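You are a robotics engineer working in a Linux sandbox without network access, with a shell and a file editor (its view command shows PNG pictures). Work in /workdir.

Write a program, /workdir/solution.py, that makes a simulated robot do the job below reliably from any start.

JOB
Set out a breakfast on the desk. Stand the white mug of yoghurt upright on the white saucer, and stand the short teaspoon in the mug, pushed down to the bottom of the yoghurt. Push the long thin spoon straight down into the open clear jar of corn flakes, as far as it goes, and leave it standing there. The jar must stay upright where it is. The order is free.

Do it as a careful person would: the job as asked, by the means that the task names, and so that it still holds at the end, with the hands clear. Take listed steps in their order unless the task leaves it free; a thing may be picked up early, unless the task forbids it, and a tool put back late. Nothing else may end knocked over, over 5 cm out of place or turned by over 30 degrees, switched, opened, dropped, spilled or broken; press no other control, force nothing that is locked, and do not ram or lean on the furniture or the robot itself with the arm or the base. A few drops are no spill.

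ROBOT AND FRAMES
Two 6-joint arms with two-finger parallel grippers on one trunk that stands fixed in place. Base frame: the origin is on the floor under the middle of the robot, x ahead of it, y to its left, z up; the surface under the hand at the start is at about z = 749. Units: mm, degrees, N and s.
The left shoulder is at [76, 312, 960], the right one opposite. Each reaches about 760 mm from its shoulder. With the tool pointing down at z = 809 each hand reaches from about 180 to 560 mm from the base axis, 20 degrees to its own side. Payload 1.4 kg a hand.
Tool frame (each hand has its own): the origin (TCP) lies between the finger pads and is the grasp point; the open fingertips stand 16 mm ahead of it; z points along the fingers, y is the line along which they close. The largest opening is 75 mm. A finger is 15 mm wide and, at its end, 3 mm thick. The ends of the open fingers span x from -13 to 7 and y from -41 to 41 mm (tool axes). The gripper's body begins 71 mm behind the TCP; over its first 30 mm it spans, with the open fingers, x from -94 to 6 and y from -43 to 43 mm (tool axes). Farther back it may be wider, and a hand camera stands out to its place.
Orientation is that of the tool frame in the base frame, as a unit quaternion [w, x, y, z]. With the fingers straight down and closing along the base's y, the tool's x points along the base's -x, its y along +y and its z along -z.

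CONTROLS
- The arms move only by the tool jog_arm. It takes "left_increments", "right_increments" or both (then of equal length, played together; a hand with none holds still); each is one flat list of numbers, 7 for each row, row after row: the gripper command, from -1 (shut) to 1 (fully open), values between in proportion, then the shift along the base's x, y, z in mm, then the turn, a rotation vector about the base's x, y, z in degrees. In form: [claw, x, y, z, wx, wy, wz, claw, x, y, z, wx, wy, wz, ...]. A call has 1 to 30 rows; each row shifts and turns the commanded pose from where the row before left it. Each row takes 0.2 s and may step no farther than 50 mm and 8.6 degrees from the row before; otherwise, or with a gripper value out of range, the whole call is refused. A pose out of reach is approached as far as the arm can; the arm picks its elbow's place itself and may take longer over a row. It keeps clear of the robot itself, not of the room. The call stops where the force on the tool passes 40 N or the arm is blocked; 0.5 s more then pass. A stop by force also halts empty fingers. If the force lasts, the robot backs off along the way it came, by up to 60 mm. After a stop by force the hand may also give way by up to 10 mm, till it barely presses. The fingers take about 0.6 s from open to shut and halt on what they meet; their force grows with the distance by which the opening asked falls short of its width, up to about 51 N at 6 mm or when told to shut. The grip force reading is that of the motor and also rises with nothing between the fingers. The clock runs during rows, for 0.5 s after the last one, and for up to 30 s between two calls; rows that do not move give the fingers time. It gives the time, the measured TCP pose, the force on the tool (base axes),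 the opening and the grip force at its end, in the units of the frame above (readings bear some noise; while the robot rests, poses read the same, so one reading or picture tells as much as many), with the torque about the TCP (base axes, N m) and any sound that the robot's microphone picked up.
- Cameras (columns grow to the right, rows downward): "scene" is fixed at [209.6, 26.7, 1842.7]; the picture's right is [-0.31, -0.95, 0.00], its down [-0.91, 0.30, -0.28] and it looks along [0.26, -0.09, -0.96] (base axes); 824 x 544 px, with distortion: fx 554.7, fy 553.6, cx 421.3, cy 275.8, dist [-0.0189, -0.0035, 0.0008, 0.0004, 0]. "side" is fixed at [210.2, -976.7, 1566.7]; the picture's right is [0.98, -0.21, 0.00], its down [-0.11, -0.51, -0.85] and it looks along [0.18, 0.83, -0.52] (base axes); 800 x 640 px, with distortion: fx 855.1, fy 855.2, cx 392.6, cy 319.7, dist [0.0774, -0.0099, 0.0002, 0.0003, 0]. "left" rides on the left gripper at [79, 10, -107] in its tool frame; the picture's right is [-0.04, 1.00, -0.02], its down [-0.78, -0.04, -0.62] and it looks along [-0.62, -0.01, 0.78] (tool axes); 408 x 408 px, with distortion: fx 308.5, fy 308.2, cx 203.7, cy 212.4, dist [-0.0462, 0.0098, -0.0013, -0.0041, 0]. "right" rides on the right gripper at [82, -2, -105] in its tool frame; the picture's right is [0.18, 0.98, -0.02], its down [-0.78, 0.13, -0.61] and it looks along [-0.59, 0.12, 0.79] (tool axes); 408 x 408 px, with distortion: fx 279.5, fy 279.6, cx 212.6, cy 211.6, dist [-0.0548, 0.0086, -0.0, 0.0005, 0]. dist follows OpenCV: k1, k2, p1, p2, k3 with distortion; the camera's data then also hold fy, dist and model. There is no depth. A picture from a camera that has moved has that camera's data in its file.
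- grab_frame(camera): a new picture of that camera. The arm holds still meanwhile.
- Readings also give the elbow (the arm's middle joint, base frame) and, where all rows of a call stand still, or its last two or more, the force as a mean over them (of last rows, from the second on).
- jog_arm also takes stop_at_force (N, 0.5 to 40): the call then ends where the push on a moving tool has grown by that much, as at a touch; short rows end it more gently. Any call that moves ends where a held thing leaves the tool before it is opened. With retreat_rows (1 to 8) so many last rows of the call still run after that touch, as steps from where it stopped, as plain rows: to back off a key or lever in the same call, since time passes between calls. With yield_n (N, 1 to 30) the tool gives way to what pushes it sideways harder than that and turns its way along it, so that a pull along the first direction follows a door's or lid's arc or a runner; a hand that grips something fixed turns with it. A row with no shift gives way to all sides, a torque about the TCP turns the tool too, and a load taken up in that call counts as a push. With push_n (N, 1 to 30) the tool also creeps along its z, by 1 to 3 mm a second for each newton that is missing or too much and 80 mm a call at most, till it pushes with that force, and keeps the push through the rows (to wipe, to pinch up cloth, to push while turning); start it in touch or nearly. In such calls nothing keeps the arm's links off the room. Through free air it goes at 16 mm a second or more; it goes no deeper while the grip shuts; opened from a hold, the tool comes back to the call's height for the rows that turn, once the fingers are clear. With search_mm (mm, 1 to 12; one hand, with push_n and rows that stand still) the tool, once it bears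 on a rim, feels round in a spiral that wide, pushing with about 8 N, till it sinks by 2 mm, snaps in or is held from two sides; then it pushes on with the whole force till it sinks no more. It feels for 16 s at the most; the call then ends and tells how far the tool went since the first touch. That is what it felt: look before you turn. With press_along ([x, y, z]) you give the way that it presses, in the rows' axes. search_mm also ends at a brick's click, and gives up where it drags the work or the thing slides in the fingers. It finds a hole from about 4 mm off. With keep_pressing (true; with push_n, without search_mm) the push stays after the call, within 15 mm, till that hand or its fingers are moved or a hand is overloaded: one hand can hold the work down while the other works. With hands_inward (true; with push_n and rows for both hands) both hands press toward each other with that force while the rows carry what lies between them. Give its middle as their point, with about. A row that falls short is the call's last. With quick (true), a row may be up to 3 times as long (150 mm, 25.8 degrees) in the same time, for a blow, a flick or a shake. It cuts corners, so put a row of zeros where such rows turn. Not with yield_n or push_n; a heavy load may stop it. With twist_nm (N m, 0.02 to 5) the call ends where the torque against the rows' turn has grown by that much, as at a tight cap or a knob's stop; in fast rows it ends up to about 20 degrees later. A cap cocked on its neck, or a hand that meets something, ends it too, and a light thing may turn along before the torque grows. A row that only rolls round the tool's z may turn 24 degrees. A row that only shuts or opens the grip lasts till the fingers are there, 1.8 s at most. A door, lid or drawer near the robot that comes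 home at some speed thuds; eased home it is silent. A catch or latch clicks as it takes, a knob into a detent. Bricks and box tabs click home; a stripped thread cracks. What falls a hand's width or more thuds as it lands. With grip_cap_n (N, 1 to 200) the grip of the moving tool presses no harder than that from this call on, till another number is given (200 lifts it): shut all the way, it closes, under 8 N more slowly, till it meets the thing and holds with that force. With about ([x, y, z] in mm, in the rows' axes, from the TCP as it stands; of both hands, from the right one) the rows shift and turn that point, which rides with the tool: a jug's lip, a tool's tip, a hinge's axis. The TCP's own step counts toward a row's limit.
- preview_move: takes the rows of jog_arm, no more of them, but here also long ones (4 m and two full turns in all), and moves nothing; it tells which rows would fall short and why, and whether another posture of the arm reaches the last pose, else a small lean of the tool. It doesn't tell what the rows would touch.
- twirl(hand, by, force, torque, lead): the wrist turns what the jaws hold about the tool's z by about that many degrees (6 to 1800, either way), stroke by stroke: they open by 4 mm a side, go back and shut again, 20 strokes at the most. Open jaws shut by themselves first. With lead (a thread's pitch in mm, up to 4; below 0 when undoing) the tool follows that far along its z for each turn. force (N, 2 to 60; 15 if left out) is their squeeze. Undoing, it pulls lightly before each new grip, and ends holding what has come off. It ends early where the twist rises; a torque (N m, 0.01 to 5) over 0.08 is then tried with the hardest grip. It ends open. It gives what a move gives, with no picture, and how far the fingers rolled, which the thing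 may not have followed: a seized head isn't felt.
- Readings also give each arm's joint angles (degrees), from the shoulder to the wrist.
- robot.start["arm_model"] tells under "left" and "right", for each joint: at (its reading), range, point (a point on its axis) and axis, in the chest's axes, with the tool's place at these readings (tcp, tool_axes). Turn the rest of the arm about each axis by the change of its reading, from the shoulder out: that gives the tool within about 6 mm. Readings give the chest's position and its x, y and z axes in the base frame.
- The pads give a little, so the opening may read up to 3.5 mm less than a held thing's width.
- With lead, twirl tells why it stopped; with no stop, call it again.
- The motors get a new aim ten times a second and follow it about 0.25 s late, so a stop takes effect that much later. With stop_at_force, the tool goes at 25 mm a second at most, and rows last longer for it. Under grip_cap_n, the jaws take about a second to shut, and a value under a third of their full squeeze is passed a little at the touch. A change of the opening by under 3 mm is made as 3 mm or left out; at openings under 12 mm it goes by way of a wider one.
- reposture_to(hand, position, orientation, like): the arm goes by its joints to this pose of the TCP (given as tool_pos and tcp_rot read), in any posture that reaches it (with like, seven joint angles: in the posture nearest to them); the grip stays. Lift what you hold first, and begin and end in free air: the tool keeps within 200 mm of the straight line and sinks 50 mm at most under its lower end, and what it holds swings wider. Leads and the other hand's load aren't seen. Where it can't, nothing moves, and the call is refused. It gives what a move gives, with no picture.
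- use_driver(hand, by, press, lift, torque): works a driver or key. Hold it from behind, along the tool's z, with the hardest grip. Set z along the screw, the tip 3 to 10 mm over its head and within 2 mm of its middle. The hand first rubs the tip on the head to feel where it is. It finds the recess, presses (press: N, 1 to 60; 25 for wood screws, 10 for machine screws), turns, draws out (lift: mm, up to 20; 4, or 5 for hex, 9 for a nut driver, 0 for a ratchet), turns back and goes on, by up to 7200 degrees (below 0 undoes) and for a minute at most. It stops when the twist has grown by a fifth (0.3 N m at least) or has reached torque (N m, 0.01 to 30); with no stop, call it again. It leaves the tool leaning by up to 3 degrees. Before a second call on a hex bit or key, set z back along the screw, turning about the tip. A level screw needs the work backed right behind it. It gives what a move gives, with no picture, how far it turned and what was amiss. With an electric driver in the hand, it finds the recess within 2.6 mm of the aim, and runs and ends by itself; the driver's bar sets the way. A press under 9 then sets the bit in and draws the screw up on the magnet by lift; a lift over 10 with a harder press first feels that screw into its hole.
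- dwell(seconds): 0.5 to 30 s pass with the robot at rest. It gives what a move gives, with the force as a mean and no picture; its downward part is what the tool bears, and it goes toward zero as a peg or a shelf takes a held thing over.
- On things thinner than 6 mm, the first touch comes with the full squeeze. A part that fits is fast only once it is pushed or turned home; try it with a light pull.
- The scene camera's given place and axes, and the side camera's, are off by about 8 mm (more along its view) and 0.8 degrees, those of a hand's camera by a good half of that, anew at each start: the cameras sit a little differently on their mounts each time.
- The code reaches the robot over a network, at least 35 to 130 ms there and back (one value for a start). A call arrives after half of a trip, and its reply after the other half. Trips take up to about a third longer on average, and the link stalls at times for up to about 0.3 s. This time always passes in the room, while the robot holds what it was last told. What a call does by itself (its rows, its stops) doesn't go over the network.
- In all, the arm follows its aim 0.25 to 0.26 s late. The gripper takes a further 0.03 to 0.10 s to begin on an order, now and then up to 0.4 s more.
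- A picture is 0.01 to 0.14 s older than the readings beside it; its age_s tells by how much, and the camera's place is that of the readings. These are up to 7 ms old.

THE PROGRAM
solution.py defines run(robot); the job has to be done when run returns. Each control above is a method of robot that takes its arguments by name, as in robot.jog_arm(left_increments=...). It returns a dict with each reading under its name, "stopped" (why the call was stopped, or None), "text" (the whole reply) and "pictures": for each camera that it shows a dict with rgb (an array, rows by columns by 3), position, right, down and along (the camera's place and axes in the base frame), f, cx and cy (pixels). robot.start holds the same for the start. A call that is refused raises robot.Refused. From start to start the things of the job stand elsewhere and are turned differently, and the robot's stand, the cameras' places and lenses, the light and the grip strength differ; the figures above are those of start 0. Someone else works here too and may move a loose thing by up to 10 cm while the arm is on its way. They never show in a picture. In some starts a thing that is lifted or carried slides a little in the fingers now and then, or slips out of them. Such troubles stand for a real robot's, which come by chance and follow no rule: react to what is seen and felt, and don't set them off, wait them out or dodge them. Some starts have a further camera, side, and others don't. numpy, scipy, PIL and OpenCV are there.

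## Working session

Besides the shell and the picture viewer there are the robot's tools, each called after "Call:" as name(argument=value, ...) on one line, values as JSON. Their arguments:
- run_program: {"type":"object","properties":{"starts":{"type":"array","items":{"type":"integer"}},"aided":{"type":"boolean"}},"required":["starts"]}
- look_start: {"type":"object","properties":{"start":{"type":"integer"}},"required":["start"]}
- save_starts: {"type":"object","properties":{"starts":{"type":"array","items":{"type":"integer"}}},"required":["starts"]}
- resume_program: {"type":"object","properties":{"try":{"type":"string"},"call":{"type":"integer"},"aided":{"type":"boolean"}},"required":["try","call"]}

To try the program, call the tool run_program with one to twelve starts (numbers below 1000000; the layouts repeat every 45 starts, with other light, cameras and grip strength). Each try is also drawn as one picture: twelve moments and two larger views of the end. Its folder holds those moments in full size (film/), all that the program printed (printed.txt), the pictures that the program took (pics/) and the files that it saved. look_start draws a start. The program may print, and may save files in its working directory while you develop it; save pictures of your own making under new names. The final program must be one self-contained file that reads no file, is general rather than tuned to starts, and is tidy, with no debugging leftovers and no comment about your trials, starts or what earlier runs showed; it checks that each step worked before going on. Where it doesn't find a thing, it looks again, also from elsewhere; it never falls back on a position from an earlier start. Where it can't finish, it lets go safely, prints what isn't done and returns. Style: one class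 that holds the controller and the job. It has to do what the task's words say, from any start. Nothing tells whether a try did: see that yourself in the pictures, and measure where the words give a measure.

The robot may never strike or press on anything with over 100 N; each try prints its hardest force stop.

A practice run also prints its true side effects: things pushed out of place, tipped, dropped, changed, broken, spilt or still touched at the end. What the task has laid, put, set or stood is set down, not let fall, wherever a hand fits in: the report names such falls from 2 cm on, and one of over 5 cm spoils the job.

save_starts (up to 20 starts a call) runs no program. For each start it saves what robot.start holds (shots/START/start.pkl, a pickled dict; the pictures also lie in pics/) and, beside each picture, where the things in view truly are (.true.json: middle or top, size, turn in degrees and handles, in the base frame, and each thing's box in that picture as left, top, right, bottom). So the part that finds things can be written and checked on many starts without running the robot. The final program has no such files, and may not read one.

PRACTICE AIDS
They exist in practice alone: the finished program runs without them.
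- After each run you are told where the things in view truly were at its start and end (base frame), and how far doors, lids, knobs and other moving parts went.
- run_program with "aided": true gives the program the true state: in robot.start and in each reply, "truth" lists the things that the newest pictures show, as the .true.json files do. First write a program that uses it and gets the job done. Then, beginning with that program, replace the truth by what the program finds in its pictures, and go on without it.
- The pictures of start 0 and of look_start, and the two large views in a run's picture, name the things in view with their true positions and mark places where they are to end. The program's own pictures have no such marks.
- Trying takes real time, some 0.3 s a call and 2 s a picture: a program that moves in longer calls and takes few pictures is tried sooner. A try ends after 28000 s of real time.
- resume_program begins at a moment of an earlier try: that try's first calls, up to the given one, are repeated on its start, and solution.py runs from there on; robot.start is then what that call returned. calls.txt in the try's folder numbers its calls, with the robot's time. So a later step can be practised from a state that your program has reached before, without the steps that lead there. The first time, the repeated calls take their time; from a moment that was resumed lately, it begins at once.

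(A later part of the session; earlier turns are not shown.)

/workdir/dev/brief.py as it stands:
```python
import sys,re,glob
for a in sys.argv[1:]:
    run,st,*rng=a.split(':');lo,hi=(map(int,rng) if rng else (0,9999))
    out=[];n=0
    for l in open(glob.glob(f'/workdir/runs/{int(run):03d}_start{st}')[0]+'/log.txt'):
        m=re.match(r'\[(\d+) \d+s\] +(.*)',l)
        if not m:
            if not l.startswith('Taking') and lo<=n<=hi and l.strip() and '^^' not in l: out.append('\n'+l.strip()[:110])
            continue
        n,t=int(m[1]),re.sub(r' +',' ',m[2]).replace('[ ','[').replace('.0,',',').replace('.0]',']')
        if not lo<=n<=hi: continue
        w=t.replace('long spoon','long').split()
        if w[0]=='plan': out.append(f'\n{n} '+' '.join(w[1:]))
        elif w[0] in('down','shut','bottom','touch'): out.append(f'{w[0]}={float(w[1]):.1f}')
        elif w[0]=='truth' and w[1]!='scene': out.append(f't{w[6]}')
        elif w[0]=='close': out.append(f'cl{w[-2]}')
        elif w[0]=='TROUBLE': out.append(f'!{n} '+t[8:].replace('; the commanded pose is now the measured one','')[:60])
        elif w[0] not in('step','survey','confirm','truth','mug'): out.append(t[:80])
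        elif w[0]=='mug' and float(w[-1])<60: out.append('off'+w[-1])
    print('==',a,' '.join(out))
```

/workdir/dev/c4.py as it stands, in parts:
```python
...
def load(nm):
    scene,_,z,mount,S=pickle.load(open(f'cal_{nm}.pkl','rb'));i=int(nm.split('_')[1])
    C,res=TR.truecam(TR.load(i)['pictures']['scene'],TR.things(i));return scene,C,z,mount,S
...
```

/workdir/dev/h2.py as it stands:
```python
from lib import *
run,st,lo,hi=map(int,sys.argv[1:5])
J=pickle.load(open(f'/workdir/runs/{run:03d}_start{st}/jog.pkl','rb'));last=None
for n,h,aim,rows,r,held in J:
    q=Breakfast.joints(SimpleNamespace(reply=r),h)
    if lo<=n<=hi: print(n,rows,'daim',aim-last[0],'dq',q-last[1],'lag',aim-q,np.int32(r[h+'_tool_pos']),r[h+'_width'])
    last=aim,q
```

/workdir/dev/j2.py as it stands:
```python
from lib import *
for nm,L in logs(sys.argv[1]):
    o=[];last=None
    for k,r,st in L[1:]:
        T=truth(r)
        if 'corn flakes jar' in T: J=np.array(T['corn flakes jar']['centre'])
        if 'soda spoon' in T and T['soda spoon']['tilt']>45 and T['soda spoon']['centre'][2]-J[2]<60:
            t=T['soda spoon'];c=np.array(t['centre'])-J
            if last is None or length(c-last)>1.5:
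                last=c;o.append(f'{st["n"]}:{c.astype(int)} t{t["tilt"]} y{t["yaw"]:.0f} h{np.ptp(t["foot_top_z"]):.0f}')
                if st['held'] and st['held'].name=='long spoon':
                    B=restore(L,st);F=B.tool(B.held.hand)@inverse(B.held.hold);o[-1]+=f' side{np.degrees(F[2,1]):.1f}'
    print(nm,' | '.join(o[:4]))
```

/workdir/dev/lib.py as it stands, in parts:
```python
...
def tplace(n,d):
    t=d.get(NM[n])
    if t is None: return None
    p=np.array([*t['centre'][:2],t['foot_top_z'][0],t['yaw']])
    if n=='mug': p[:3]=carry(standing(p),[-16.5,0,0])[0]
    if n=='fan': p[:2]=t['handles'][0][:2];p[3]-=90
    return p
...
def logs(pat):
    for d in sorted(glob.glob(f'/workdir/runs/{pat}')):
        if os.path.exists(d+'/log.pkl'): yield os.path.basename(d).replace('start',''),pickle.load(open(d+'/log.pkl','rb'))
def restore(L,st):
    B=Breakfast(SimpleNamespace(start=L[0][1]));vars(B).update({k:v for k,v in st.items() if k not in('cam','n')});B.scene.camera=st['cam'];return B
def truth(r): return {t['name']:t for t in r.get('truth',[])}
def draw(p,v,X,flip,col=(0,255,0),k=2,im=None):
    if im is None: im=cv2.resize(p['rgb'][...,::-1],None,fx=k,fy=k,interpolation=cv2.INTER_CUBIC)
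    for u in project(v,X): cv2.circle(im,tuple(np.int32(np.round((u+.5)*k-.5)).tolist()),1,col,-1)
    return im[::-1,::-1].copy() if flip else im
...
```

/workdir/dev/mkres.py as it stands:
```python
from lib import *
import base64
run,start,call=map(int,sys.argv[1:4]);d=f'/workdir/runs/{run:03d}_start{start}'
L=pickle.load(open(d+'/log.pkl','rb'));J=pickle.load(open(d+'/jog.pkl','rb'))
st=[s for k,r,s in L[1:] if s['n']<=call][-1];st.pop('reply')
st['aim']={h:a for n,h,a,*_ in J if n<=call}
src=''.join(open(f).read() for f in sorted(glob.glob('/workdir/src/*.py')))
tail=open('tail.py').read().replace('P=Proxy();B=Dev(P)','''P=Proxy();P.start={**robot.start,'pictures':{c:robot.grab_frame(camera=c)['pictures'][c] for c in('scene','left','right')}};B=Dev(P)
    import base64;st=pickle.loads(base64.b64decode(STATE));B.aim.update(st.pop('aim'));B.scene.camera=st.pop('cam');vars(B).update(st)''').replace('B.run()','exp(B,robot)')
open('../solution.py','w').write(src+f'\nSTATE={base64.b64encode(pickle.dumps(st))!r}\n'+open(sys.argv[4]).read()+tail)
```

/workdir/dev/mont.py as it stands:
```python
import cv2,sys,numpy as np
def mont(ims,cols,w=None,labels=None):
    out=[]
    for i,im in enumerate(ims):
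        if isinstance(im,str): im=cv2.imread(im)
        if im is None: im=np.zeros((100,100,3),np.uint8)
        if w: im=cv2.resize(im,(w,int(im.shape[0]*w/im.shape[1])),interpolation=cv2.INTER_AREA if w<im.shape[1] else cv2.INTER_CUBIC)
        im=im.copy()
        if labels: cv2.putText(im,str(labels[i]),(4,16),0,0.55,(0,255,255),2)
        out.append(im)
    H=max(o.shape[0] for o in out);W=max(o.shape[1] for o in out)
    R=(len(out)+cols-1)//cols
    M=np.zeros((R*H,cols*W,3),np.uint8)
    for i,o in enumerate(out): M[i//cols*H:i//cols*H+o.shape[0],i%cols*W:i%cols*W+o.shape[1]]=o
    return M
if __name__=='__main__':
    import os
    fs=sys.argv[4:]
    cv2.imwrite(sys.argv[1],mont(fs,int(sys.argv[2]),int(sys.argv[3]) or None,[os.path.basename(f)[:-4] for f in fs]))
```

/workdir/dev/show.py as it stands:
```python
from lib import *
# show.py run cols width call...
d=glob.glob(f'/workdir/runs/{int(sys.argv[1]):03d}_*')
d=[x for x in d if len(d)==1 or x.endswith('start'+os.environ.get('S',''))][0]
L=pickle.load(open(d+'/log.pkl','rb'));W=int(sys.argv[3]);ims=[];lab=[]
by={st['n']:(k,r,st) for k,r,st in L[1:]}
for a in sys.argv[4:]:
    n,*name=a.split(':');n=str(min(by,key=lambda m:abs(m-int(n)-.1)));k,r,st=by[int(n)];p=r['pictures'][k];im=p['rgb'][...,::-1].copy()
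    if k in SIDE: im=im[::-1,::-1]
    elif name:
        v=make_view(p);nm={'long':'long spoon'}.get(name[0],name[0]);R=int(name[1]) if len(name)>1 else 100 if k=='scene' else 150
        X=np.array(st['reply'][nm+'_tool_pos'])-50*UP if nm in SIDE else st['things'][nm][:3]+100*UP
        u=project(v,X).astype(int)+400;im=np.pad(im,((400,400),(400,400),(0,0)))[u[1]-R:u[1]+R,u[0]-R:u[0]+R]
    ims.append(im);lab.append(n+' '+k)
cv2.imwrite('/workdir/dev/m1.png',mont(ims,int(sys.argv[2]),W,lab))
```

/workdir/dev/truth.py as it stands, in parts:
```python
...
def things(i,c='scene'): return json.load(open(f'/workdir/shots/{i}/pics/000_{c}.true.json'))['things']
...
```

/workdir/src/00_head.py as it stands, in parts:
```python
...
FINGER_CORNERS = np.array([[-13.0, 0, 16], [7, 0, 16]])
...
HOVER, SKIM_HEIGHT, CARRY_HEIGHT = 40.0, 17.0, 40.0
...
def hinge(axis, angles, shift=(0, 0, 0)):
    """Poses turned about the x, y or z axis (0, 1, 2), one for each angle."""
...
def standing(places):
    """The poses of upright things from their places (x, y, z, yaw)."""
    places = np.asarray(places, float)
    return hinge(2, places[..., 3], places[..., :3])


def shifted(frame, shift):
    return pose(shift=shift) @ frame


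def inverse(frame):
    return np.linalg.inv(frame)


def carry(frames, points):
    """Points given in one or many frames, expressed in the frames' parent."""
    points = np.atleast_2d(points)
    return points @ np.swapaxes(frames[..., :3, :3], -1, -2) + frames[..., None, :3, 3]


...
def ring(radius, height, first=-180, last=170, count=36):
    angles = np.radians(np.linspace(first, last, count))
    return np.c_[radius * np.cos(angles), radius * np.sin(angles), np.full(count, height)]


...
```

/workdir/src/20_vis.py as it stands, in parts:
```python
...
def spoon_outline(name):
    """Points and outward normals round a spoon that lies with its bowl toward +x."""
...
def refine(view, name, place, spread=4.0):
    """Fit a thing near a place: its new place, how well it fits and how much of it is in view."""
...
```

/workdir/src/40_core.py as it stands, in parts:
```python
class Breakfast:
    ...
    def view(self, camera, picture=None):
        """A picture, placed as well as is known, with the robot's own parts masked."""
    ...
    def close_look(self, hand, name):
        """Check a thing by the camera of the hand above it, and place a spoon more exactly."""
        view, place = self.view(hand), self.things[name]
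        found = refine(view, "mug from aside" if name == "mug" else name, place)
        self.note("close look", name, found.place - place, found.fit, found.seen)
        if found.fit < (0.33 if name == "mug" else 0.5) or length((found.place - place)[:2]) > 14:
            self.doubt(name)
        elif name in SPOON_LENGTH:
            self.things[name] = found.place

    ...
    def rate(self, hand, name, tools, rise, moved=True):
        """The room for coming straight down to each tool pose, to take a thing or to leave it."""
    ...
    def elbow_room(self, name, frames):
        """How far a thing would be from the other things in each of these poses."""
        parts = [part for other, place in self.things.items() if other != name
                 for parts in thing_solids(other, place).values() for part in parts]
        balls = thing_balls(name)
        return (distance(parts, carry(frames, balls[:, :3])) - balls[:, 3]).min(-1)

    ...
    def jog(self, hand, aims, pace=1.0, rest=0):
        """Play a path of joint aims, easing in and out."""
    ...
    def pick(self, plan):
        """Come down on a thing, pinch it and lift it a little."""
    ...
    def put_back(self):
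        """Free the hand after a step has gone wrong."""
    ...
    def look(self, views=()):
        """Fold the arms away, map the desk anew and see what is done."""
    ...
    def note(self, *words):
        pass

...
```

Call:
run_program(starts=[3,5,19,46], aided=true)

```text
start 3: the program ran to its end; ended at 617 s after 345 calls; force stops 0; side effects: none; picture: runs/018_start3/film.png
truly, at the start (base frame, mm): diner mug middle [733.0, -125.0, 789.0], turned -93.0 degrees; saucer middle [610.0, -123.0, 753.0], turned -63.0 degrees; teaspoon middle [398.0, -69.0, 744.0], turned -122.0 degrees; soda spoon middle [474.0, 162.0, 744.0], turned -94.0 degrees; corn flakes jar middle [580.0, 88.0, 817.0], turned 93.0 degrees; dial middle [497.0, -248.0, 790.0], turned to 0.0 degrees (shut 0.0, open 355.0); kitchen timer middle [497.0, -248.0, 759.0], turned -28.0 degrees; desk fan speed dial middle [582.0, 266.0, 789.0], turned to 0.0 degrees (shut 0.0, open 120.0); desk fan vanes middle [601.0, 288.0, 1007.0], turned to 0.0 degrees (shut 0.0, open 180.0); desk fan middle [628.0, 319.0, 941.0], turned -41.0 degrees; desk drawer middle [491.0, -22.0, 634.0], slid to 0.0 (shut 0.0, open 300.0); permit file drawer middle [497.0, -723.0, 784.0], slid to -0.0 (shut 0.0, open 360.0)
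truly, at the end (base frame, mm): diner mug middle [596.0, -135.0, 798.0], turned -132.0 degrees; saucer middle [610.0, -123.0, 753.0], turned -63.0 degrees; teaspoon middle [605.0, -124.0, 833.0], turned 48.0 degrees; soda spoon middle [553.0, 98.0, 854.0], turned -21.0 degrees; corn flakes jar middle [580.0, 88.0, 817.0], turned 93.0 degrees; desk fan vanes middle [601.0, 288.0, 1007.0], turned to -0.0 degrees (shut 0.0, open 180.0); dial middle [497.0, -248.0, 790.0], turned to 0.0 degrees (shut 0.0, open 355.0); desk fan middle [628.0, 320.0, 941.0], turned -41.0 degrees; desk fan speed dial middle [582.0, 266.0, 789.0], turned to 0.0 degrees (shut 0.0, open 120.0); kitchen timer middle [497.0, -248.0, 759.0], turned -28.0 degrees
truly, parts that move: dial turns from 0 (shut) to 355 (open) degrees: 0 at the start, 0 to 0 on the way, 0 at the end; desk fan speed dial turns from 0 (shut) to 120 (open) degrees: 0 at the start, 0 to 0 on the way, 0 at the end; desk fan vanes turns from 0 (shut) to 180 (open) degrees: 0 at the start, 0 to 0 on the way, -0 at the end; desk drawer slides from 0 (shut) to 300 (open) mm: 0 at the start, 0 to 0 on the way, 0 at the end; permit file drawer slides from 0 (shut) to 360 (open) mm: -0 at the start, -0 to -0 on the way, -0 at the end; first aid cabinet door turns from 0 (shut) to 105 (open) degrees: 0 at the start, 0 to 0 on the way, 0 at the end

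start 5: the program ran to its end; ended at 498 s after 275 calls; force stops 0; side effects: none; picture: runs/018_start5/film.png
truly, at the start (base frame, mm): diner mug middle [683.0, -47.0, 798.0], turned -88.0 degrees; saucer middle [438.0, -121.0, 762.0], turned 29.0 degrees; teaspoon middle [303.0, -30.0, 754.0], turned 92.0 degrees; soda spoon middle [370.0, 153.0, 754.0], turned 80.0 degrees; corn flakes jar middle [504.0, 109.0, 826.0], turned -171.0 degrees; dial middle [377.0, -303.0, 799.0], turned to 0.0 degrees (shut 0.0, open 355.0); kitchen timer middle [377.0, -303.0, 768.0], turned -109.0 degrees; desk fan speed dial middle [466.0, 316.0, 798.0], turned to 0.0 degrees (shut 0.0, open 120.0); desk fan middle [512.0, 369.0, 951.0], turned -41.0 degrees; desk fan vanes middle [485.0, 338.0, 1016.0], turned to -0.0 degrees (shut 0.0, open 180.0); corn flakes jar cap middle [621.0, 137.0, 759.0], turned 157.0 degrees; desk drawer middle [431.0, 56.0, 643.0], slid to 0.0 (shut 0.0, open 300.0); permit file drawer middle [432.0, -644.0, 793.0], slid to 0.0 (shut 0.0, open 360.0); sales ledger middle [539.0, -650.0, 1004.0], turned 178.0 degrees
truly, at the end (base frame, mm): diner mug middle [444.0, -137.0, 807.0], turned -81.0 degrees; saucer middle [438.0, -121.0, 762.0], turned 29.0 degrees; teaspoon middle [444.0, -120.0, 843.0], turned 103.0 degrees; soda spoon middle [482.0, 124.0, 862.0], turned -32.0 degrees; corn flakes jar middle [504.0, 109.0, 826.0], turned -171.0 degrees; desk fan vanes middle [485.0, 338.0, 1016.0], turned to -0.0 degrees (shut 0.0, open 180.0); dial middle [377.0, -303.0, 799.0], turned to 0.0 degrees (shut 0.0, open 355.0); desk fan middle [512.0, 369.0, 951.0], turned -41.0 degrees; kitchen timer middle [377.0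, -303.0, 768.0], turned -109.0 degrees; desk fan speed dial middle [466.0, 316.0, 798.0], turned to 0.0 degrees (shut 0.0, open 120.0); sales ledger middle [539.0, -650.0, 1004.0], turned 178.0 degrees
truly, parts that move: dial turns from 0 (shut) to 355 (open) degrees: 0 at the start, 0 to 0 on the way, 0 at the end; desk fan speed dial turns from 0 (shut) to 120 (open) degrees: 0 at the start, 0 to 0 on the way, 0 at the end; desk fan vanes turns from 0 (shut) to 180 (open) degrees: -0 at the start, -0 to -0 on the way, -0 at the end; desk drawer slides from 0 (shut) to 300 (open) mm: 0 at the start, 0 to 0 on the way, 0 at the end; permit file drawer slides from 0 (shut) to 360 (open) mm: 0 at the start, 0 to 0 on the way, 0 at the end; first aid cabinet door turns from 0 (shut) to 105 (open) degrees: 0 at the start, 0 to 0 on the way, 0 at the end

start 19: the program ran to its end; ended at 817 s after 434 calls; force stops 0; side effects: none; picture: runs/018_start19/film.png
truly, at the start (base frame, mm): diner mug middle [757.0, -94.0, 793.0], turned -97.0 degrees; saucer middle [583.0, -123.0, 756.0], turned 45.0 degrees; teaspoon middle [374.0, -150.0, 748.0], turned 95.0 degrees; soda spoon middle [465.0, 163.0, 748.0], turned -113.0 degrees; corn flakes jar middle [615.0, 65.0, 821.0], turned 61.0 degrees; dial middle [469.0, -339.0, 793.0], turned to 0.0 degrees (shut 0.0, open 355.0); kitchen timer middle [469.0, -339.0, 763.0], turned -43.0 degrees; desk fan speed dial middle [672.0, 373.0, 793.0], turned to 0.0 degrees (shut 0.0, open 120.0); desk fan middle [716.0, 318.0, 945.0], turned -141.0 degrees; desk fan vanes middle [690.0, 351.0, 1011.0], turned to 0.0 degrees (shut 0.0, open 180.0); desk drawer middle [488.0, -9.0, 638.0], slid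 to 0.0 (shut 0.0, open 300.0); permit file drawer middle [414.0, -705.0, 787.0], slid to 0.0 (shut 0.0, open 360.0); corn flakes jar cap middle [758.0, 81.0, 754.0], turned 122.0 degrees
truly, at the end (base frame, mm): diner mug middle [585.0, -136.0, 802.0], turned -98.0 degrees; saucer middle [583.0, -124.0, 756.0], turned 45.0 degrees; teaspoon middle [590.0, -115.0, 837.0], turned 85.0 degrees; soda spoon middle [592.0, 75.0, 856.0], turned -21.0 degrees; corn flakes jar middle [615.0, 65.0, 821.0], turned 61.0 degrees; desk fan vanes middle [690.0, 351.0, 1011.0], turned to 0.0 degrees (shut 0.0, open 180.0); dial middle [469.0, -339.0, 793.0], turned to 0.0 degrees (shut 0.0, open 355.0)
truly, parts that move: dial turns from 0 (shut) to 355 (open) degrees: 0 at the start, 0 to 0 on the way, 0 at the end; desk fan speed dial turns from 0 (shut) to 120 (open) degrees: 0 at the start, 0 to 0 on the way, 0 at the end; desk fan vanes turns from 0 (shut) to 180 (open) degrees: 0 at the start, 0 to 0 on the way, 0 at the end; desk drawer slides from 0 (shut) to 300 (open) mm: 0 at the start, 0 to 0 on the way, 0 at the end; permit file drawer slides from 0 (shut) to 360 (open) mm: 0 at the start, 0 to 0 on the way, 0 at the end; first aid cabinet door turns from 0 (shut) to 105 (open) degrees: 0 at the start, 0 to 0 on the way, 0 at the end

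start 46: the program ran to its end; ended at 696 s after 380 calls; force stops 0; side effects: none; picture: runs/018_start46/film.png
truly, at the start (base frame, mm): diner mug middle [741.0, -50.0, 790.0], turned 15.0 degrees; saucer middle [459.0, -65.0, 753.0], turned 171.0 degrees; teaspoon middle [356.0, 8.0, 745.0], turned 86.0 degrees; soda spoon middle [415.0, 177.0, 745.0], turned -87.0 degrees; corn flakes jar middle [499.0, 117.0, 818.0], turned 176.0 degrees; dial middle [419.0, -241.0, 790.0], turned to 0.0 degrees (shut 0.0, open 355.0); kitchen timer middle [419.0, -241.0, 760.0], turned -128.0 degrees; desk fan speed dial middle [483.0, 337.0, 790.0], turned to 0.0 degrees (shut 0.0, open 120.0); desk fan vanes middle [511.0, 331.0, 1008.0], turned to 0.0 degrees (shut 0.0, open 180.0); desk fan middle [552.0, 323.0, 942.0], turned -102.0 degrees; permit file drawer middle [480.0, -621.0, 784.0], slid to 0.0 (shut 0.0, open 360.0); desk drawer middle [486.0, 79.0, 635.0], slid to 0.0 (shut 0.0, open 300.0); corn flakes jar cap middle [679.0, 135.0, 751.0], turned 131.0 degrees
truly, at the end (base frame, mm): diner mug middle [478.0, -69.0, 799.0], turned -15.0 degrees; saucer middle [459.0, -65.0, 753.0], turned 171.0 degrees; teaspoon middle [464.0, -69.0, 834.0], turned 163.0 degrees; soda spoon middle [473.0, 126.0, 854.0], turned -22.0 degrees; corn flakes jar middle [499.0, 117.0, 818.0], turned 176.0 degrees; desk fan vanes middle [511.0, 331.0, 1008.0], turned to 0.0 degrees (shut 0.0, open 180.0); dial middle [419.0, -241.0, 790.0], turned to 0.0 degrees (shut 0.0, open 355.0); kitchen timer middle [419.0, -241.0, 760.0], turned -128.0 degrees; desk fan speed dial middle [483.0, 337.0, 790.0], turned to 0.0 degrees (shut 0.0, open 120.0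); desk fan middle [552.0, 323.0, 942.0], turned -102.0 degrees
truly, parts that move: dial turns from 0 (shut) to 355 (open) degrees: 0 at the start, 0 to 0 on the way, 0 at the end; desk fan speed dial turns from 0 (shut) to 120 (open) degrees: 0 at the start, 0 to 0 on the way, 0 at the end; desk fan vanes turns from 0 (shut) to 180 (open) degrees: 0 at the start, 0 to 0 on the way, 0 at the end; permit file drawer slides from 0 (shut) to 360 (open) mm: 0 at the start, 0 to 0 on the way, 0 at the end; desk drawer slides from 0 (shut) to 300 (open) mm: 0 at the start, 0 to 0 on the way, 0 at the end; first aid cabinet door turns from 0 (shut) to 105 (open) degrees: 0 at the start, 0 to 0 on the way, 0 at the end
```

```bash
cd /workdir/dev; export OMP_NUM_THREADS=1 OPENBLAS_NUM_THREADS=1; python3 brief.py 18:3 18:5 18:19 18:46; python3 j2.py '018*'
```

```text
== 18:3 
3 long left False 5.38 [-0.3 0.3 -0.9] [7.8 -2.4 19.9] 
23 long left False 11.9 [-0.5 0.2 -0.8] [-6.2 -2.2 20.5] cl0.87 down=-2.2 !35 the long spoon is not in the fingers 
41 long left False 14.69 [-0.2 0.1 -1. ] [40.6 -0.1 18.4] cl0.82 down=-0.4 shut=11.0 t1 t1 bottom=-1.2 t0 
76 long left True 28.0 [0.2 -0. -1. ] [-84. 0. 18.] cl0.97 down=-0.2 shut=10.9 !91 stopped in row 4 (left hand): the held thing left the tool 
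96 long left True 26.5 [0.2 -0. -1. ] [-84. 0. 18.] cl0.97 down=0.1 shut=10.9 t2 t94 touch=-0.4 bottom=-0.8 t95 
157 mug right False 12.38 [-0.4 0.7 -0.5] [-29.2 -17.4 89.6] 
177 mug right False 15.38 [-0.3 0.8 -0.5] [-31.8 -12. 89.6] cl0.52 down=-2.4 shut=7.9 t1 !204 stopped in row 5 (right hand): the held thing left the tool 
210 mug right False 17.25 [-0.6 0.5 -0.6] [-20.1 -27.5 89.6] cl0.52 down=-1.1 shut=9.2 t1 t0 bottom=13.6 t0 
247 mug right True 26.0 [-0.6 0.3 -0.8] [-13.4 -31.5 90.8] cl0.55 down=-0.8 shut=5.3 t2 t2 bottom=0.2 t1 off1.64 
294 teaspoon left True 26.5 [0. -0. -1.] [-48.5 0. 16. ] cl0.87 down=1.1 shut=10.9 t1 t90 touch=1.8 bottom=-1.1 t91 off2.41
== 18:5 
3 long left True 17.24 [0. -0. -1.] [-81. 0. 16.] 
25 long left True 18.24 [0.2 -0. -1. ] [-84. 0. 18.] cl0.95 down=0.0 shut=10.9 t0 t93 touch=-1.1 bottom=-1.5 t94 
80 mug right False 14.25 [-0.3 0.7 -0.6] [-31.2 -13.8 89.6] 
100 mug right False 15.38 [-0.3 0.8 -0.5] [-31.8 -12. 89.6] cl0.56 down=1.4 shut=9.8 t1 t1 bottom=3.6 t1 
149 mug right True 29.0 [-0.2 0.3 -0.9] [-22.9 -25.6 92.4] cl0.56 down=1.0 shut=3.5 t2 t2 bottom=-2.8 t2 off5.56 
188 teaspoon left True 26.5 [0. -0. -1.] [-48.5 0. 16. ] cl0.27 !193 the teaspoon is no longer where it was off5.56 
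195 teaspoon right False 3.84 [0. -0. -1.] [17.7 -1. 16. ] cl0.89 down=1.8 shut=10.9 t0 t0 bottom=1.7 t0 off5.49 
229 teaspoon left True 27.03 [0.2 -0. -1. ] [-51.5 0. 18. ] cl0.82 down=1.8 shut=10.9 t0 t89 touch=6.2 bottom=4.1 t89 off3.61
== 18:19 
3 long left False 18.5 [0.2 -0. -1. ] [24. 0. 18.] 
24 long left False 21.5 [0.2 -0. -1. ] [24. 0. 18.] cl0.81 down=0.1 shut=10.9 t2 t1 bottom=-2.1 t0 
63 long left True 28.0 [0.2 -0. -1. ] [-84. 0. 18.] cl0.42 !67 the long spoon is no longer where it was 
69 long left True 26.5 [0.2 -0. -1. ] [-84. 0. 18.] cl0.95 down=-1.3 shut=10.9 t1 t97 touch=2.4 bottom=-0.3 t98 
126 mug right False -31.88 [-0.2 0.9 -0.4] [32.9 9. 92.3] 
146 mug right False -28.88 [0. 0.9 -0.4] [34. 3.1 92.3] cl0.35 down=1.9 shut=11.2 !164 stopped in row 2 (right hand): the held thing left the tool 
171 mug right False -28.88 [-0.3 0.9 -0.4] [30.9 14.6 92.3] cl0.16 !178 the mug is no longer where it was 
181 mug right False -28.88 [-0.6 0.7 -0.4] [-28.1 -19.5 92.3] cl0.34 down=-0.1 shut=11.4 !193 stopped in row 9 (right hand): the held thing left the tool 
199 mug right False -30.38 [0. 0.9 -0.4] [34. 3.1 92.3] cl0.34 down=1.8 shut=11.4 t1 !217 stopped in row 5 (right hand): the held thing left the tool 
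223 mug right False 13.88 [-0.5 0.6 -0.5] [-25.8 -22.2 89.6] cl0.38 down=-0.9 shut=10.9 t0 t8 bottom=4.8 t9 
273 mug right True 26.0 [-0.6 -0.3 -0.8] [-13.4 31.5 90.8] cl0.52 down=0.2 shut=5.7 t1 !292 stopped in row 5 (right hand): the held thing left the tool 
297 mug right True 26.0 [-0.5 0.4 -0.8] [-18.6 -28.7 90.8] cl0.54 down=1.2 shut=8.6 t0 t1 bottom=3.0 t2 off3.89 
344 teaspoon right True 26.5 [0. -0. -1.] [-48.5 0. 16. ] cl0.95 down=-0.3 shut=10.9 !360 stopped in row 3 (right hand): the held thing left the tool off3.87 
366 teaspoon right True 25.0 [0. -0. -1.] [-48.5 0. 16. ] cl0.95 down=-0.2 shut=10.9 !382 stopped in row 4 (right hand): the held thing left the tool off3.82 
387 teaspoon right True 21.49 [0. -0. -1.] [-48.5 0. 16. ] cl0.96 down=0.3 shut=10.9 t1 t90 touch=1.8 bottom=0.3 t91 off3.98
== 18:46 
3 long left True -999.0 [-0.5 0.4 -0.7] [-91.3 -8.4 16.5] !3 no hand has room to bring the long spoon to the jar 
4 mug right False 5.42 [0.9 -0.2 -0.5] [-4.7 -33.7 90.5] 
24 mug right False 10.66 [0.8 0.4 -0.5] [-15.9 30.1 90.5] cl0.55 down=0.8 shut=10.7 t2 t3 bottom=2.7 t3 
75 mug right True 29.0 [-0.1 0.3 -0.9] [-32.6 -10.7 92.4] cl0.58 down=-0.6 shut=8.3 t1 t2 bottom=-4.8 t2 off4.55 
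125 teaspoon right False 17.45 [0.3 -0. -0.9] [11.6 0. 17.4] cl0.8 down=2.8 shut=10.7 t1 t1 bottom=2.4 t1 off4.59 
162 teaspoon right True 24.63 [0.5 -0. -0.9] [-62.8 0. 17.4] cl0.8 down=1.1 shut=10.9 t2 t91 touch=-5.4 bottom=-6.5 t89 off4.48 
212 long left False -30.42 [-0.6 0.2 -0.7] [-39.1 -3. 20.6] off4.52 
238 long left False -34.49 [-0.4 0.4 -0.8] [-25.3 -4.2 20.5] cl0.97 down=-3.0 !252 the long spoon is not in the fingers off4.56 
259 long left False -30.92 [-0.5 0.2 -0.8] [-24.2 -2.2 20.5] cl0.88 down=-2.4 !273 the long spoon is not in the fingers off4.93 
280 long right False -6.39 [-0.6 0.2 -0.7] [-17. -4.5 16.5] cl0.37 !285 the long spoon is no longer where it was off4.59 
287 long right False 1.13 [-0.6 -0. -0.8] [53.1 0. 17.2] cl0.69 down=4.2 shut=10.9 t1 t1 bottom=5.8 t0 off4.58 
324 long left True 11.04 [0.5 -0. -0.9] [-90. 0. 20.2] cl0.91 down=-1.2 shut=10.9 t1 t94 touch=-1.5 bottom=-2.5 t94 off4.57
018_19 112:[-21   9  36] t98 y-20 h214 side0.2 | 126:[-22  11  35] t101 y-25 h213
018_3 143:[-25   9  37] t95 y-19 h216 side0.1 | 157:[-27  10  37] t96 y-21 h215
018_46 367:[-26   9  37] t94 y-19 h215 side0.1
018_5 67:[-17  12  37] t94 y-25 h216 side0.0 | 80:[-22  15  36] t98 y-32 h215
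```

```bash
cd /workdir/dev && export OMP_NUM_THREADS=1 OPENBLAS_NUM_THREADS=1; cat > h4.py <<'E'
from lib import *
for d in sorted(glob.glob('/workdir/runs/'+sys.argv[1])):
    if not os.path.exists(d+'/jog.pkl'): continue
    seq=[];F=[]
    for n,h,aim,rows,r,held in pickle.load(open(d+'/jog.pkl','rb')):
        if not held: seq=[];continue
        seq.append((n,r[h+'_tool_pos'][2],r[h+'_width'],r[h+'_gripper_force']))
        if r[h+'_width']>1.5: F.append(r[h+'_gripper_force'])
        if r[h+'_width']<1.5 and len(seq)>1 and seq[-2][2]>1.5:
            print(d[14:],n,held,' '.join(f'{z-seq[0][1]:.0f}/{w}' for _,z,w,_ in seq[-9:]))
    print(d[14:],'force',np.median(F))
E
python3 h4.py '01[248]*'; python3 show.py 18 1 1 1 2>/dev/null; S=19 python3 show.py 18 4 380 215 240 263 290
```

```text
012_start2 162 teaspoon 0/10.9 18/0.0
012_start2 force 59.0
012_start42 38 long spoon 0/10.9 19/0.0
012_start42 75 long spoon 0/10.9 19/0.0
012_start42 96 long spoon 0/10.9 17/10.9 33/0.0
012_start42 force 51.95
014_start0 force 51.1
014_start1 force 53.0
014_start12 183 mug 4/11.3 5/11.3 35/3.8 34/2.9 32/2.9 31/2.9 30/2.9 32/2.9 59/0.0
014_start12 force 58.9
014_start20 force 57.0
014_start8 force 58.0
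014_start9 force 58.9
018_start19 164 mug 0/11.2 5/11.2 6/11.2 6/11.2 58/0.0
018_start19 193 mug 0/11.4 33/0.0
018_start19 217 mug 0/11.4 6/11.4 5/11.4 14/11.4 13/11.4 14/11.4 86/0.0
018_start19 292 mug 0/5.7 4/5.7 9/5.7 17/5.7 29/5.7 42/5.7 43/5.7 74/0.0
018_start19 360 teaspoon 0/10.9 1/10.9 13/10.9 31/10.9 41/0.0
018_start19 382 teaspoon 0/10.9 1/10.9 12/10.9 32/0.0
018_start19 force 55.0
018_start3 91 long spoon 0/10.9 1/10.9 12/10.9 31/0.0
018_start3 204 mug 21/7.8 38/7.8 24/7.8 3/7.8 8/7.8 16/7.8 20/7.8 19/7.8 59/0.0
018_start3 force 57.0
018_start46 force 53.0
018_start5 force 56.0
```

View /workdir/dev/m1.png

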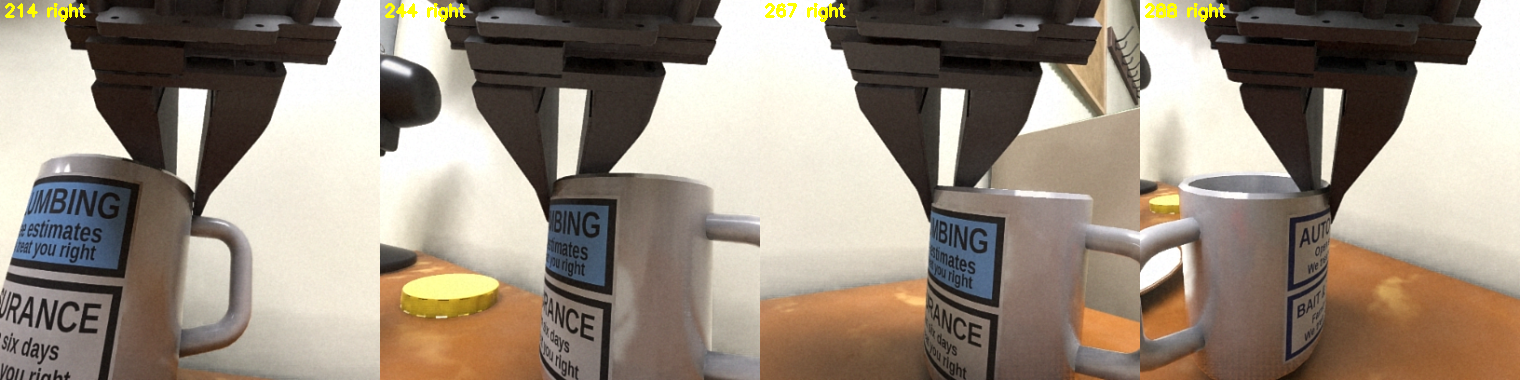

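```bash
cd /workdir/dev && export OMP_NUM_THREADS=1 OPENBLAS_NUM_THREADS=1; python3 h2.py 18 3 191 203 | sed 's/  */ /g; s/\[ /[/g; s/-0\. /0 /g; s/\b0\././g' | cut -c1-125; f(){ awk -F'[][ ]' -v a=$2 -v b=$3 '$2>=a && $2<=b' ../runs/018_start$1/log.txt | grep -v survey| sed 's/  */ /g' | cut -c1-150; }; f 3 236 244; f 3 32 36; f 46 250 253; grep -h "close look" ../runs/018*/log.txt | sed 's/  */ /g; s/close look//; s/\[ /[/g' | cut -d' ' -f3- | tr '\n' ';'
```

```text
191 8 daim [0 -3. -1.9 -4.4 .9 -1.5] dq [. -.3 -.6 .4 .1 -.4] lag [0 -2.1 -.9 -5.3 .6 -.4] [725 -79 844] 7.9
192 3 daim [. -.9 -1. 2.4 -.5 .2] dq [. -.1 -.8 1.8 -.2 -.2] lag [. -2.9 -1.1 -4.7 .3 0 ] [723 -79 847] 7.9
193 2 daim [. -.8 -.2 .6 -.3 .4] dq [. -.1 .1 .5 -.1 .2] lag [.1 -3.7 -1.5 -4.6 .1 .1] [721 -78 845] 7.9
194 3 daim [. -.7 -.3 .1 -.2 .2] dq [. -.6 -1.3 .9 -.4 . ] lag [.1 -3.8 -.5 -5.5 .4 .3] [723 -76 859] 7.8
196 2 daim [0 .2 .3 -.5 0 . ] dq [. .2 -.1 . . . ] lag [.1 -3.7 -.1 -5.9 .3 .3] [724 -76 858] 7.8
197 6 daim [-.7 4. -7.5 3.4 -1. -.6] dq [-.3 2.2 -7.1 2.9 -.8 -.1] lag [-.3 -2. -.5 -5.4 .2 -.2] [734 -75 875] 7.8
198 3 daim [-.4 1.8 -.4 .5 -.2 -.5] dq [-.4 1.1 .4 -.5 -.2 -.2] lag [-.3 -1.3 -1.4 -4.4 .2 -.6] [734 -80 861] 7.8
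199 4 daim [-.9 -1.8 4.2 -1.4 1.4 .5] dq [-1. . 3.2 -1.2 .5 -.1] lag [-.2 -3.1 -.4 -4.6 1. .1] [732 -95 841] 7.8
200 3 daim [.1 -1.8 1. -.2 .9 .6] dq [. -1.2 1.2 . .9 .6] lag [-.1 -3.7 -.6 -4.8 1. .1] [731 -97 846] 7.8
201 2 daim [.1 -.6 -.2 -.2 0 . ] dq [.1 -.4 -.7 .8 . -.1] lag [-.1 -3.9 -.1 -5.8 1. .2] [731 -96 854] 7.8
202 6 daim [-.8 -2.5 5. -3. 4.7 3.3] dq [-.7 -2.1 3.8 -2.3 4.7 3.2] lag [-.2 -4.4 1.1 -6.5 1. .3] [734 -115 858] 7.8
203 6 daim [-.8 -2.4 5. -1.8 5.7 3.9] dq [-.8 -3.2 6.4 -2.7 5.4 4.1] lag [-.2 -3.5 -.3 -5.6 1.3 .2] [731 -140 857] 7.8
[236 450s] step [-1.3 -1.4 0.7] [ 0.1 0.1 -0.2] z 100.4 [-5.2, -1.7, -4.0] 9.1
[237 451s] step [3.6 0.5 8.9] [ 0.2 -1.5 0.1] z 103.3 [2.6, 0.7, -3.0] 9.1
[237 451s] bottom 13.61
[239 454s] step [-4.4 1.4 -0.9] [0.3 1. 0.2] z 89.2 [-13.9, -1.8, -0.2] 9.1
[240 455s] step [-0.7 0.5 -1.5] [0.1 0.4 0.3] z 88.7 [-1.7, -1.2, -2.8] 9.1
[241 455s] truth right [657.0, -275.0, 789.0] -167.0 0 [742.0, 837.0] model [ 653.3 -276.8 785.7] [-96.5 -26.3 0.5]
[243 458s] step [ 1.9 -2.3 -2. ] [-0.8 -0.3 -0.4] z 111.3 [-8.1, -0.6, -1.7] 44.1
[244 460s] step [-0.2 -0.7 -2.4] [-0.6 0. -0.1] z 126.3 [-7.7, -2.3, -2.5] 44.1
[32 87s] step [-1. 0.5 1.5] [ 0.1 0.2 -0.1] z 19.3 [1.7, -2.9, 1.6] 44.1
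[33 88s] step [-1.3 0.7 5.3] [ 0.2 0.3 -0.1] z 18.6 [-3.8, 1.7, 5.0] 44.1
[34 89s] step [-0.8 0.5 5.7] [ 1. -0.1 0. ] z 18.3 [-0.6, -1.9, 5.5] 43.7
[34 89s] down -2.2
[35 91s] TROUBLE the long spoon is not in the fingers
[36 92s] step [ -0.9 0.4 -16.6] [0.1 0.3 0. ] z 23.5 [4.1, -2.5, -1.9] 0.0
[250 475s] step [ 1.5 -1.2 5.5] [ 0.2 -0.5 -0.1] z 18.2 [-2.3, 1.7, 4.6] 43.9
[251 476s] step [ 1.4 -0.1 5.3] [ 0.6 -0.7 -0.2] z 17.6 [-1.2, -2.0, 7.4] 43.9
[251 476s] down -2.95
[252 478s] TROUBLE the long spoon is not in the fingers
[253 479s] step [ -4.5 -0.2 -16.1] [-0.9 1.8 0. ] z 23.3 [1.5, -0.7, -1.1] 0.0
 long spoon [-1. 2.5 0. 0.3] 0.81 1.0; long spoon [-7.2 7.7 0. 2.9] 0.42 0.47; long spoon [-0.9 -2.8 0. 0.4] 0.95 0.51; mug [2.9 -3.9 0. 0. ] 0.35 0.72; mug [-2. 4.7 0. 0. ] 0.16 0.57; mug [4.5 -0.1 0. 0. ] 0.34 0.73; mug [2.6 -1.3 0. 0. ] 0.34 0.69; mug [1.8 -1.6 0. 0. ] 0.38 0.84; mug [-4. -3.2 0. 0. ] 0.52 1.0; mug [-0.8 2.8 0. 0. ] 0.54 0.96; teaspoon [-3.3 -0.6 0. 0.1] 0.95 0.6; teaspoon [-4.1 1. 0. 0.5] 0.95 0.6; teaspoon [-4. 0. 0. 0.4] 0.96 0.6; long spoon [-3.2 3.8 0. -0.3] 0.87 0.72; long spoon [-2.4 1.9 0. -0.4] 0.82 0.74; long spoon [-1.5 -1.5 0. -0.1] 0.97 0.51; long spoon [-2.1 -0.6 0. 0.1] 0.97 0.51; mug [0.5 3.3 0. 0. ] 0.52 0.91; mug [0.7 4.4 0. 0. ] 0.52 0.99; mug [-4.6 4.7 0. 0. ] 0.55 0.98; teaspoon [-1.3 2.3 0. -0.3] 0.87 0.77; mug [10.3 4. 0. 0. ] 0.55 1.0; mug [-2.3 5.4 0. 0. ] 0.58 0.96; teaspoon [-1.6 4.9 0. -1.3] 0.8 1.0; teaspoon [-0.6 1.3 0. -1.2] 0.8 1.0; long spoon [-0.9 2.7 0. -0.3] 0.97 0.44; long spoon [-2.2 3.4 0. -0.1] 0.88 0.67; long spoon [2.1 -9. 0. -0.6] 0.37 0.65; long spoon [-2.1 5.3 0. 0.5] 0.69 1.0; long spoon [-1.4 0.1 0. -0.4] 0.91 0.51; long spoon [-2.1 -3.3 0. 0.2] 0.95 0.53; mug [-7.5 -0.3 0. 0. ] 0.56 0.95; mug [-6.1 2. 0. 0.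 ] 0.56 0.95; teaspoon [-16.6 -10.3 0. -10.8] 0.27 0.7; teaspoon [1.7 1.8 0. 0.4] 0.89 0.72; teaspoon [-2. -4.8 0. 1.4] 0.82 0.86;
```

```bash
cd /workdir/dev && export OMP_NUM_THREADS=1 OPENBLAS_NUM_THREADS=1; cat > cl.py <<'E'
from lib import *
ims=[];lab=[]
for a in sys.argv[1:]:
    run,s,n,name=a.split(':');name={'l':'long spoon','t':'teaspoon','m':'mug'}[name]
    nm,L=next(logs(f'{int(run):03d}_start{s}'));k,r,st=min(L[1:],key=lambda x:abs(x[2]['n']-int(n))+99*(x[0]=='scene'))
    B=restore(L,st);p=r['pictures'][k];v=B.view(k,p);pl=B.things[name]
    X=lambda pl:carry(standing(pl),spoon_outline(name)[0] if name!='mug' else np.vstack([ring(39,94),ring(39,0)]))
    p={'rgb':np.where(v.hidden[...,None]>0,p['rgb']//2+np.uint8([0,0,40]),p['rgb'])}
    im=draw(p,v,X(pl),0);f=refine(v,'mug from aside' if name=='mug' else name,pl);ims.append(draw(p,v,X(f.place),1,(0,0,255),im=im));lab.append(a)
    print(a,pl,tplace(name,truth(r)),f.fit)
cv2.imwrite('m1.png',mont(ims,3,500,lab))
E
python3 cl.py 18:19:67:l 18:46:285:l 18:19:178:m
cat > e1.py <<'E'
def exp(B,robot):
    name='long spoon';h='left';B.parked={'left','right'}
    for lean,skew in ((0,20),(0,-40),(35,20),(42,-40),(10,20),(28,40),(20,-20)):
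        try:
            B.look()
            half=108;P=[]
            for flip,sg,along in product((0,180),(1,-1),(50,80,110)):
                tool = hinge(1, -lean*(1 if flip==0 else -1)*FRONT) @ hinge(0, 180) @ hinge(2, flip)
                corners = carry(tool, FINGER_CORNERS)
                hold = shifted(tool, (along - half, 0, 0) - corners[(corners @ [0.01, 0, 1]).argmin()])
                middle = carry(hold, FINGER_CORNERS).mean(0)
                P.append((hinge(2, sg*skew, middle) @ shifted(hold, -middle),hold))
            O=standing(B.things[name]);T=np.array([p[0] for p in P]);H=np.array([p[1] for p in P])
            r=np.minimum(B.rate(h,name,O@T,HOVER,False),B.elbow_room(name,O@T@inverse(H))+20);k=r.argmax()
            B.note('plan',lean,skew,r[k],H[k][:3,3])
            if r[k]<5: continue
            B.pick(SimpleNamespace(name=name,hand=h,take=T[k],hold=H[k],origin=O,final=False,rise=HOVER))
        except RuntimeError as e: B.note('TROUBLE',e)
        if B.held: B.put_back()
FRONT=-1
E
python3 mkres.py 18 3 76 e1.py
```

```text
18:19:67:l [439.1 182.5 749.1  59.4] [462. 232. 746.  60.] 0.42082842973484347
18:46:285:l [401.3 186.6 743.9 255.5] [ 388.  128.  743. -104.] 0.3733201355756433
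18:19:178:m [753.8 -78.8 747.6 -92. ] [757.9 -77.5 746.  -93. ] 0.16019093880442387
```

View /workdir/dev/m1.png

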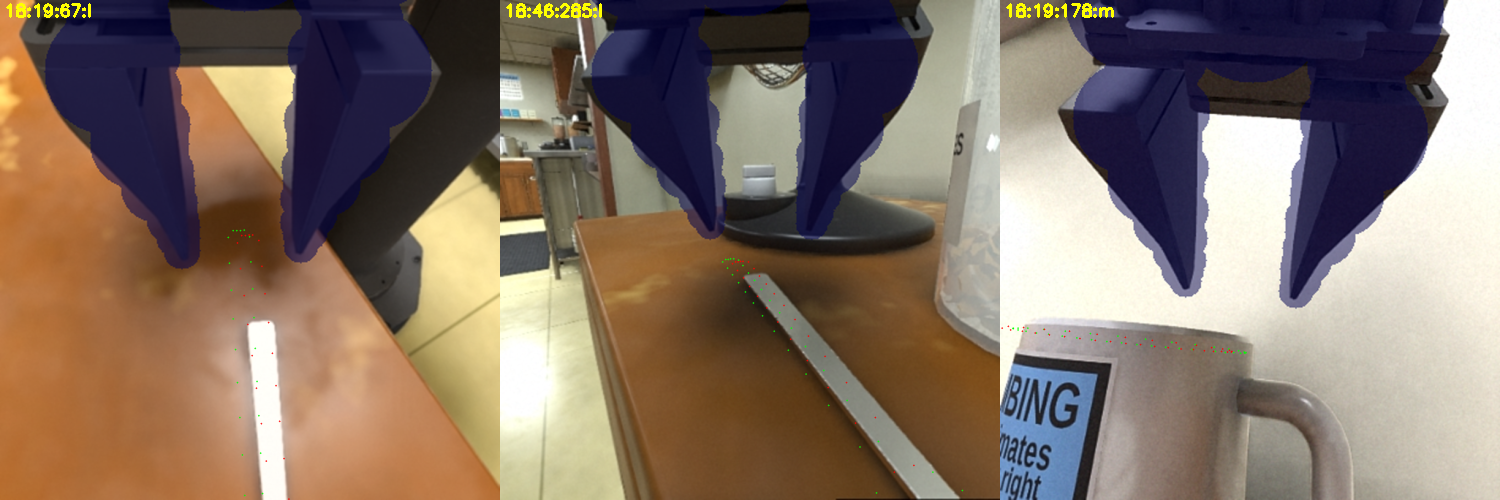

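Call:
resume_program(try="018_start3", call=76, aided=true)

```text
start 3: the program ran to its end; ended at 488 s after 198 calls; force stops 1, the hardest at 40 N; side effects: none; picture: runs/019_start3/film.png
truly, at the start (base frame, mm): diner mug middle [733.0, -125.0, 789.0], turned -93.0 degrees; saucer middle [610.0, -123.0, 753.0], turned -63.0 degrees; teaspoon middle [398.0, -69.0, 744.0], turned -122.0 degrees; soda spoon middle [474.0, 162.0, 744.0], turned -94.0 degrees; corn flakes jar middle [580.0, 88.0, 817.0], turned 93.0 degrees; dial middle [497.0, -248.0, 790.0], turned to 0.0 degrees (shut 0.0, open 355.0); kitchen timer middle [497.0, -248.0, 759.0], turned -28.0 degrees; desk fan speed dial middle [582.0, 266.0, 789.0], turned to 0.0 degrees (shut 0.0, open 120.0); desk fan vanes middle [601.0, 288.0, 1007.0], turned to 0.0 degrees (shut 0.0, open 180.0); desk fan middle [628.0, 319.0, 941.0], turned -41.0 degrees; desk drawer middle [491.0, -22.0, 634.0], slid to 0.0 (shut 0.0, open 300.0); permit file drawer middle [497.0, -723.0, 784.0], slid to -0.0 (shut 0.0, open 360.0)
truly, at the end (base frame, mm): diner mug middle [733.0, -125.0, 789.0], turned -93.0 degrees; saucer middle [610.0, -123.0, 753.0], turned -63.0 degrees; teaspoon middle [398.0, -69.0, 744.0], turned -122.0 degrees; soda spoon middle [360.0, 283.0, 744.0], turned -116.0 degrees; corn flakes jar middle [580.0, 88.0, 817.0], turned 93.0 degrees; desk fan speed dial middle [582.0, 266.0, 789.0], turned to 0.0 degrees (shut 0.0, open 120.0); desk fan middle [628.0, 320.0, 941.0], turned -41.0 degrees; desk fan vanes middle [601.0, 288.0, 1007.0], turned to -0.0 degrees (shut 0.0, open 180.0); desk drawer middle [491.0, -22.0, 634.0], slid to 0.0 (shut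 0.0, open 300.0); dial middle [497.0, -248.0, 790.0], turned to 0.0 degrees (shut 0.0, open 355.0); kitchen timer middle [497.0, -248.0, 759.0], turned -28.0 degrees; corn flakes jar cap middle [751.0, 85.0, 750.0], turned 164.0 degrees
truly, parts that move: dial turns from 0 (shut) to 355 (open) degrees: 0 at the start, 0 to 0 on the way, 0 at the end; desk fan speed dial turns from 0 (shut) to 120 (open) degrees: 0 at the start, 0 to 0 on the way, 0 at the end; desk fan vanes turns from 0 (shut) to 180 (open) degrees: 0 at the start, 0 to 0 on the way, -0 at the end; desk drawer slides from 0 (shut) to 300 (open) mm: 0 at the start, 0 to 0 on the way, 0 at the end; permit file drawer slides from 0 (shut) to 360 (open) mm: -0 at the start, -0 to -0 on the way, -0 at the end
```

```bash
cd /workdir/dev; python3 brief.py 19:3
```

```text
== 19:3 
1 0 20 30.0 [9. 0. 16.] cl0.95 down=0.2 shut=10.9 t0 t1 bottom=-0.2 t0 
36 0 -40 30.0 [9. 0. 16.] cl0.99 down=-0.8 shut=10.9 t1 t2 bottom=-0.0 t0 
71 35 20 30.0 [-54.6 0. 17.1] cl0.96 down=-1.1 shut=10.7 t2 t2 bottom=-0.5 t0 
107 42 -40 30.0 [-52.5 0. 16.6] cl0.93 down=-1.6 !119 stopped in row 1 (left hand): the force on the tool passed i 
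124 10 20 30.0 [6.1 0. 17. ] cl0.86 down=-0.7 shut=40.8 !141 the fingers have no proper hold of the long spoon 
143 28 40 30.0 [3.3 0. 17.4] cl0.74 down=-0.4 !156 the long spoon is not in the fingers 
162 20 -20 30.0 [0.9 0. 17.4] cl0.79 down=-0.9 shut=10.7 t2 t2 bottom=-0.9 t1
```

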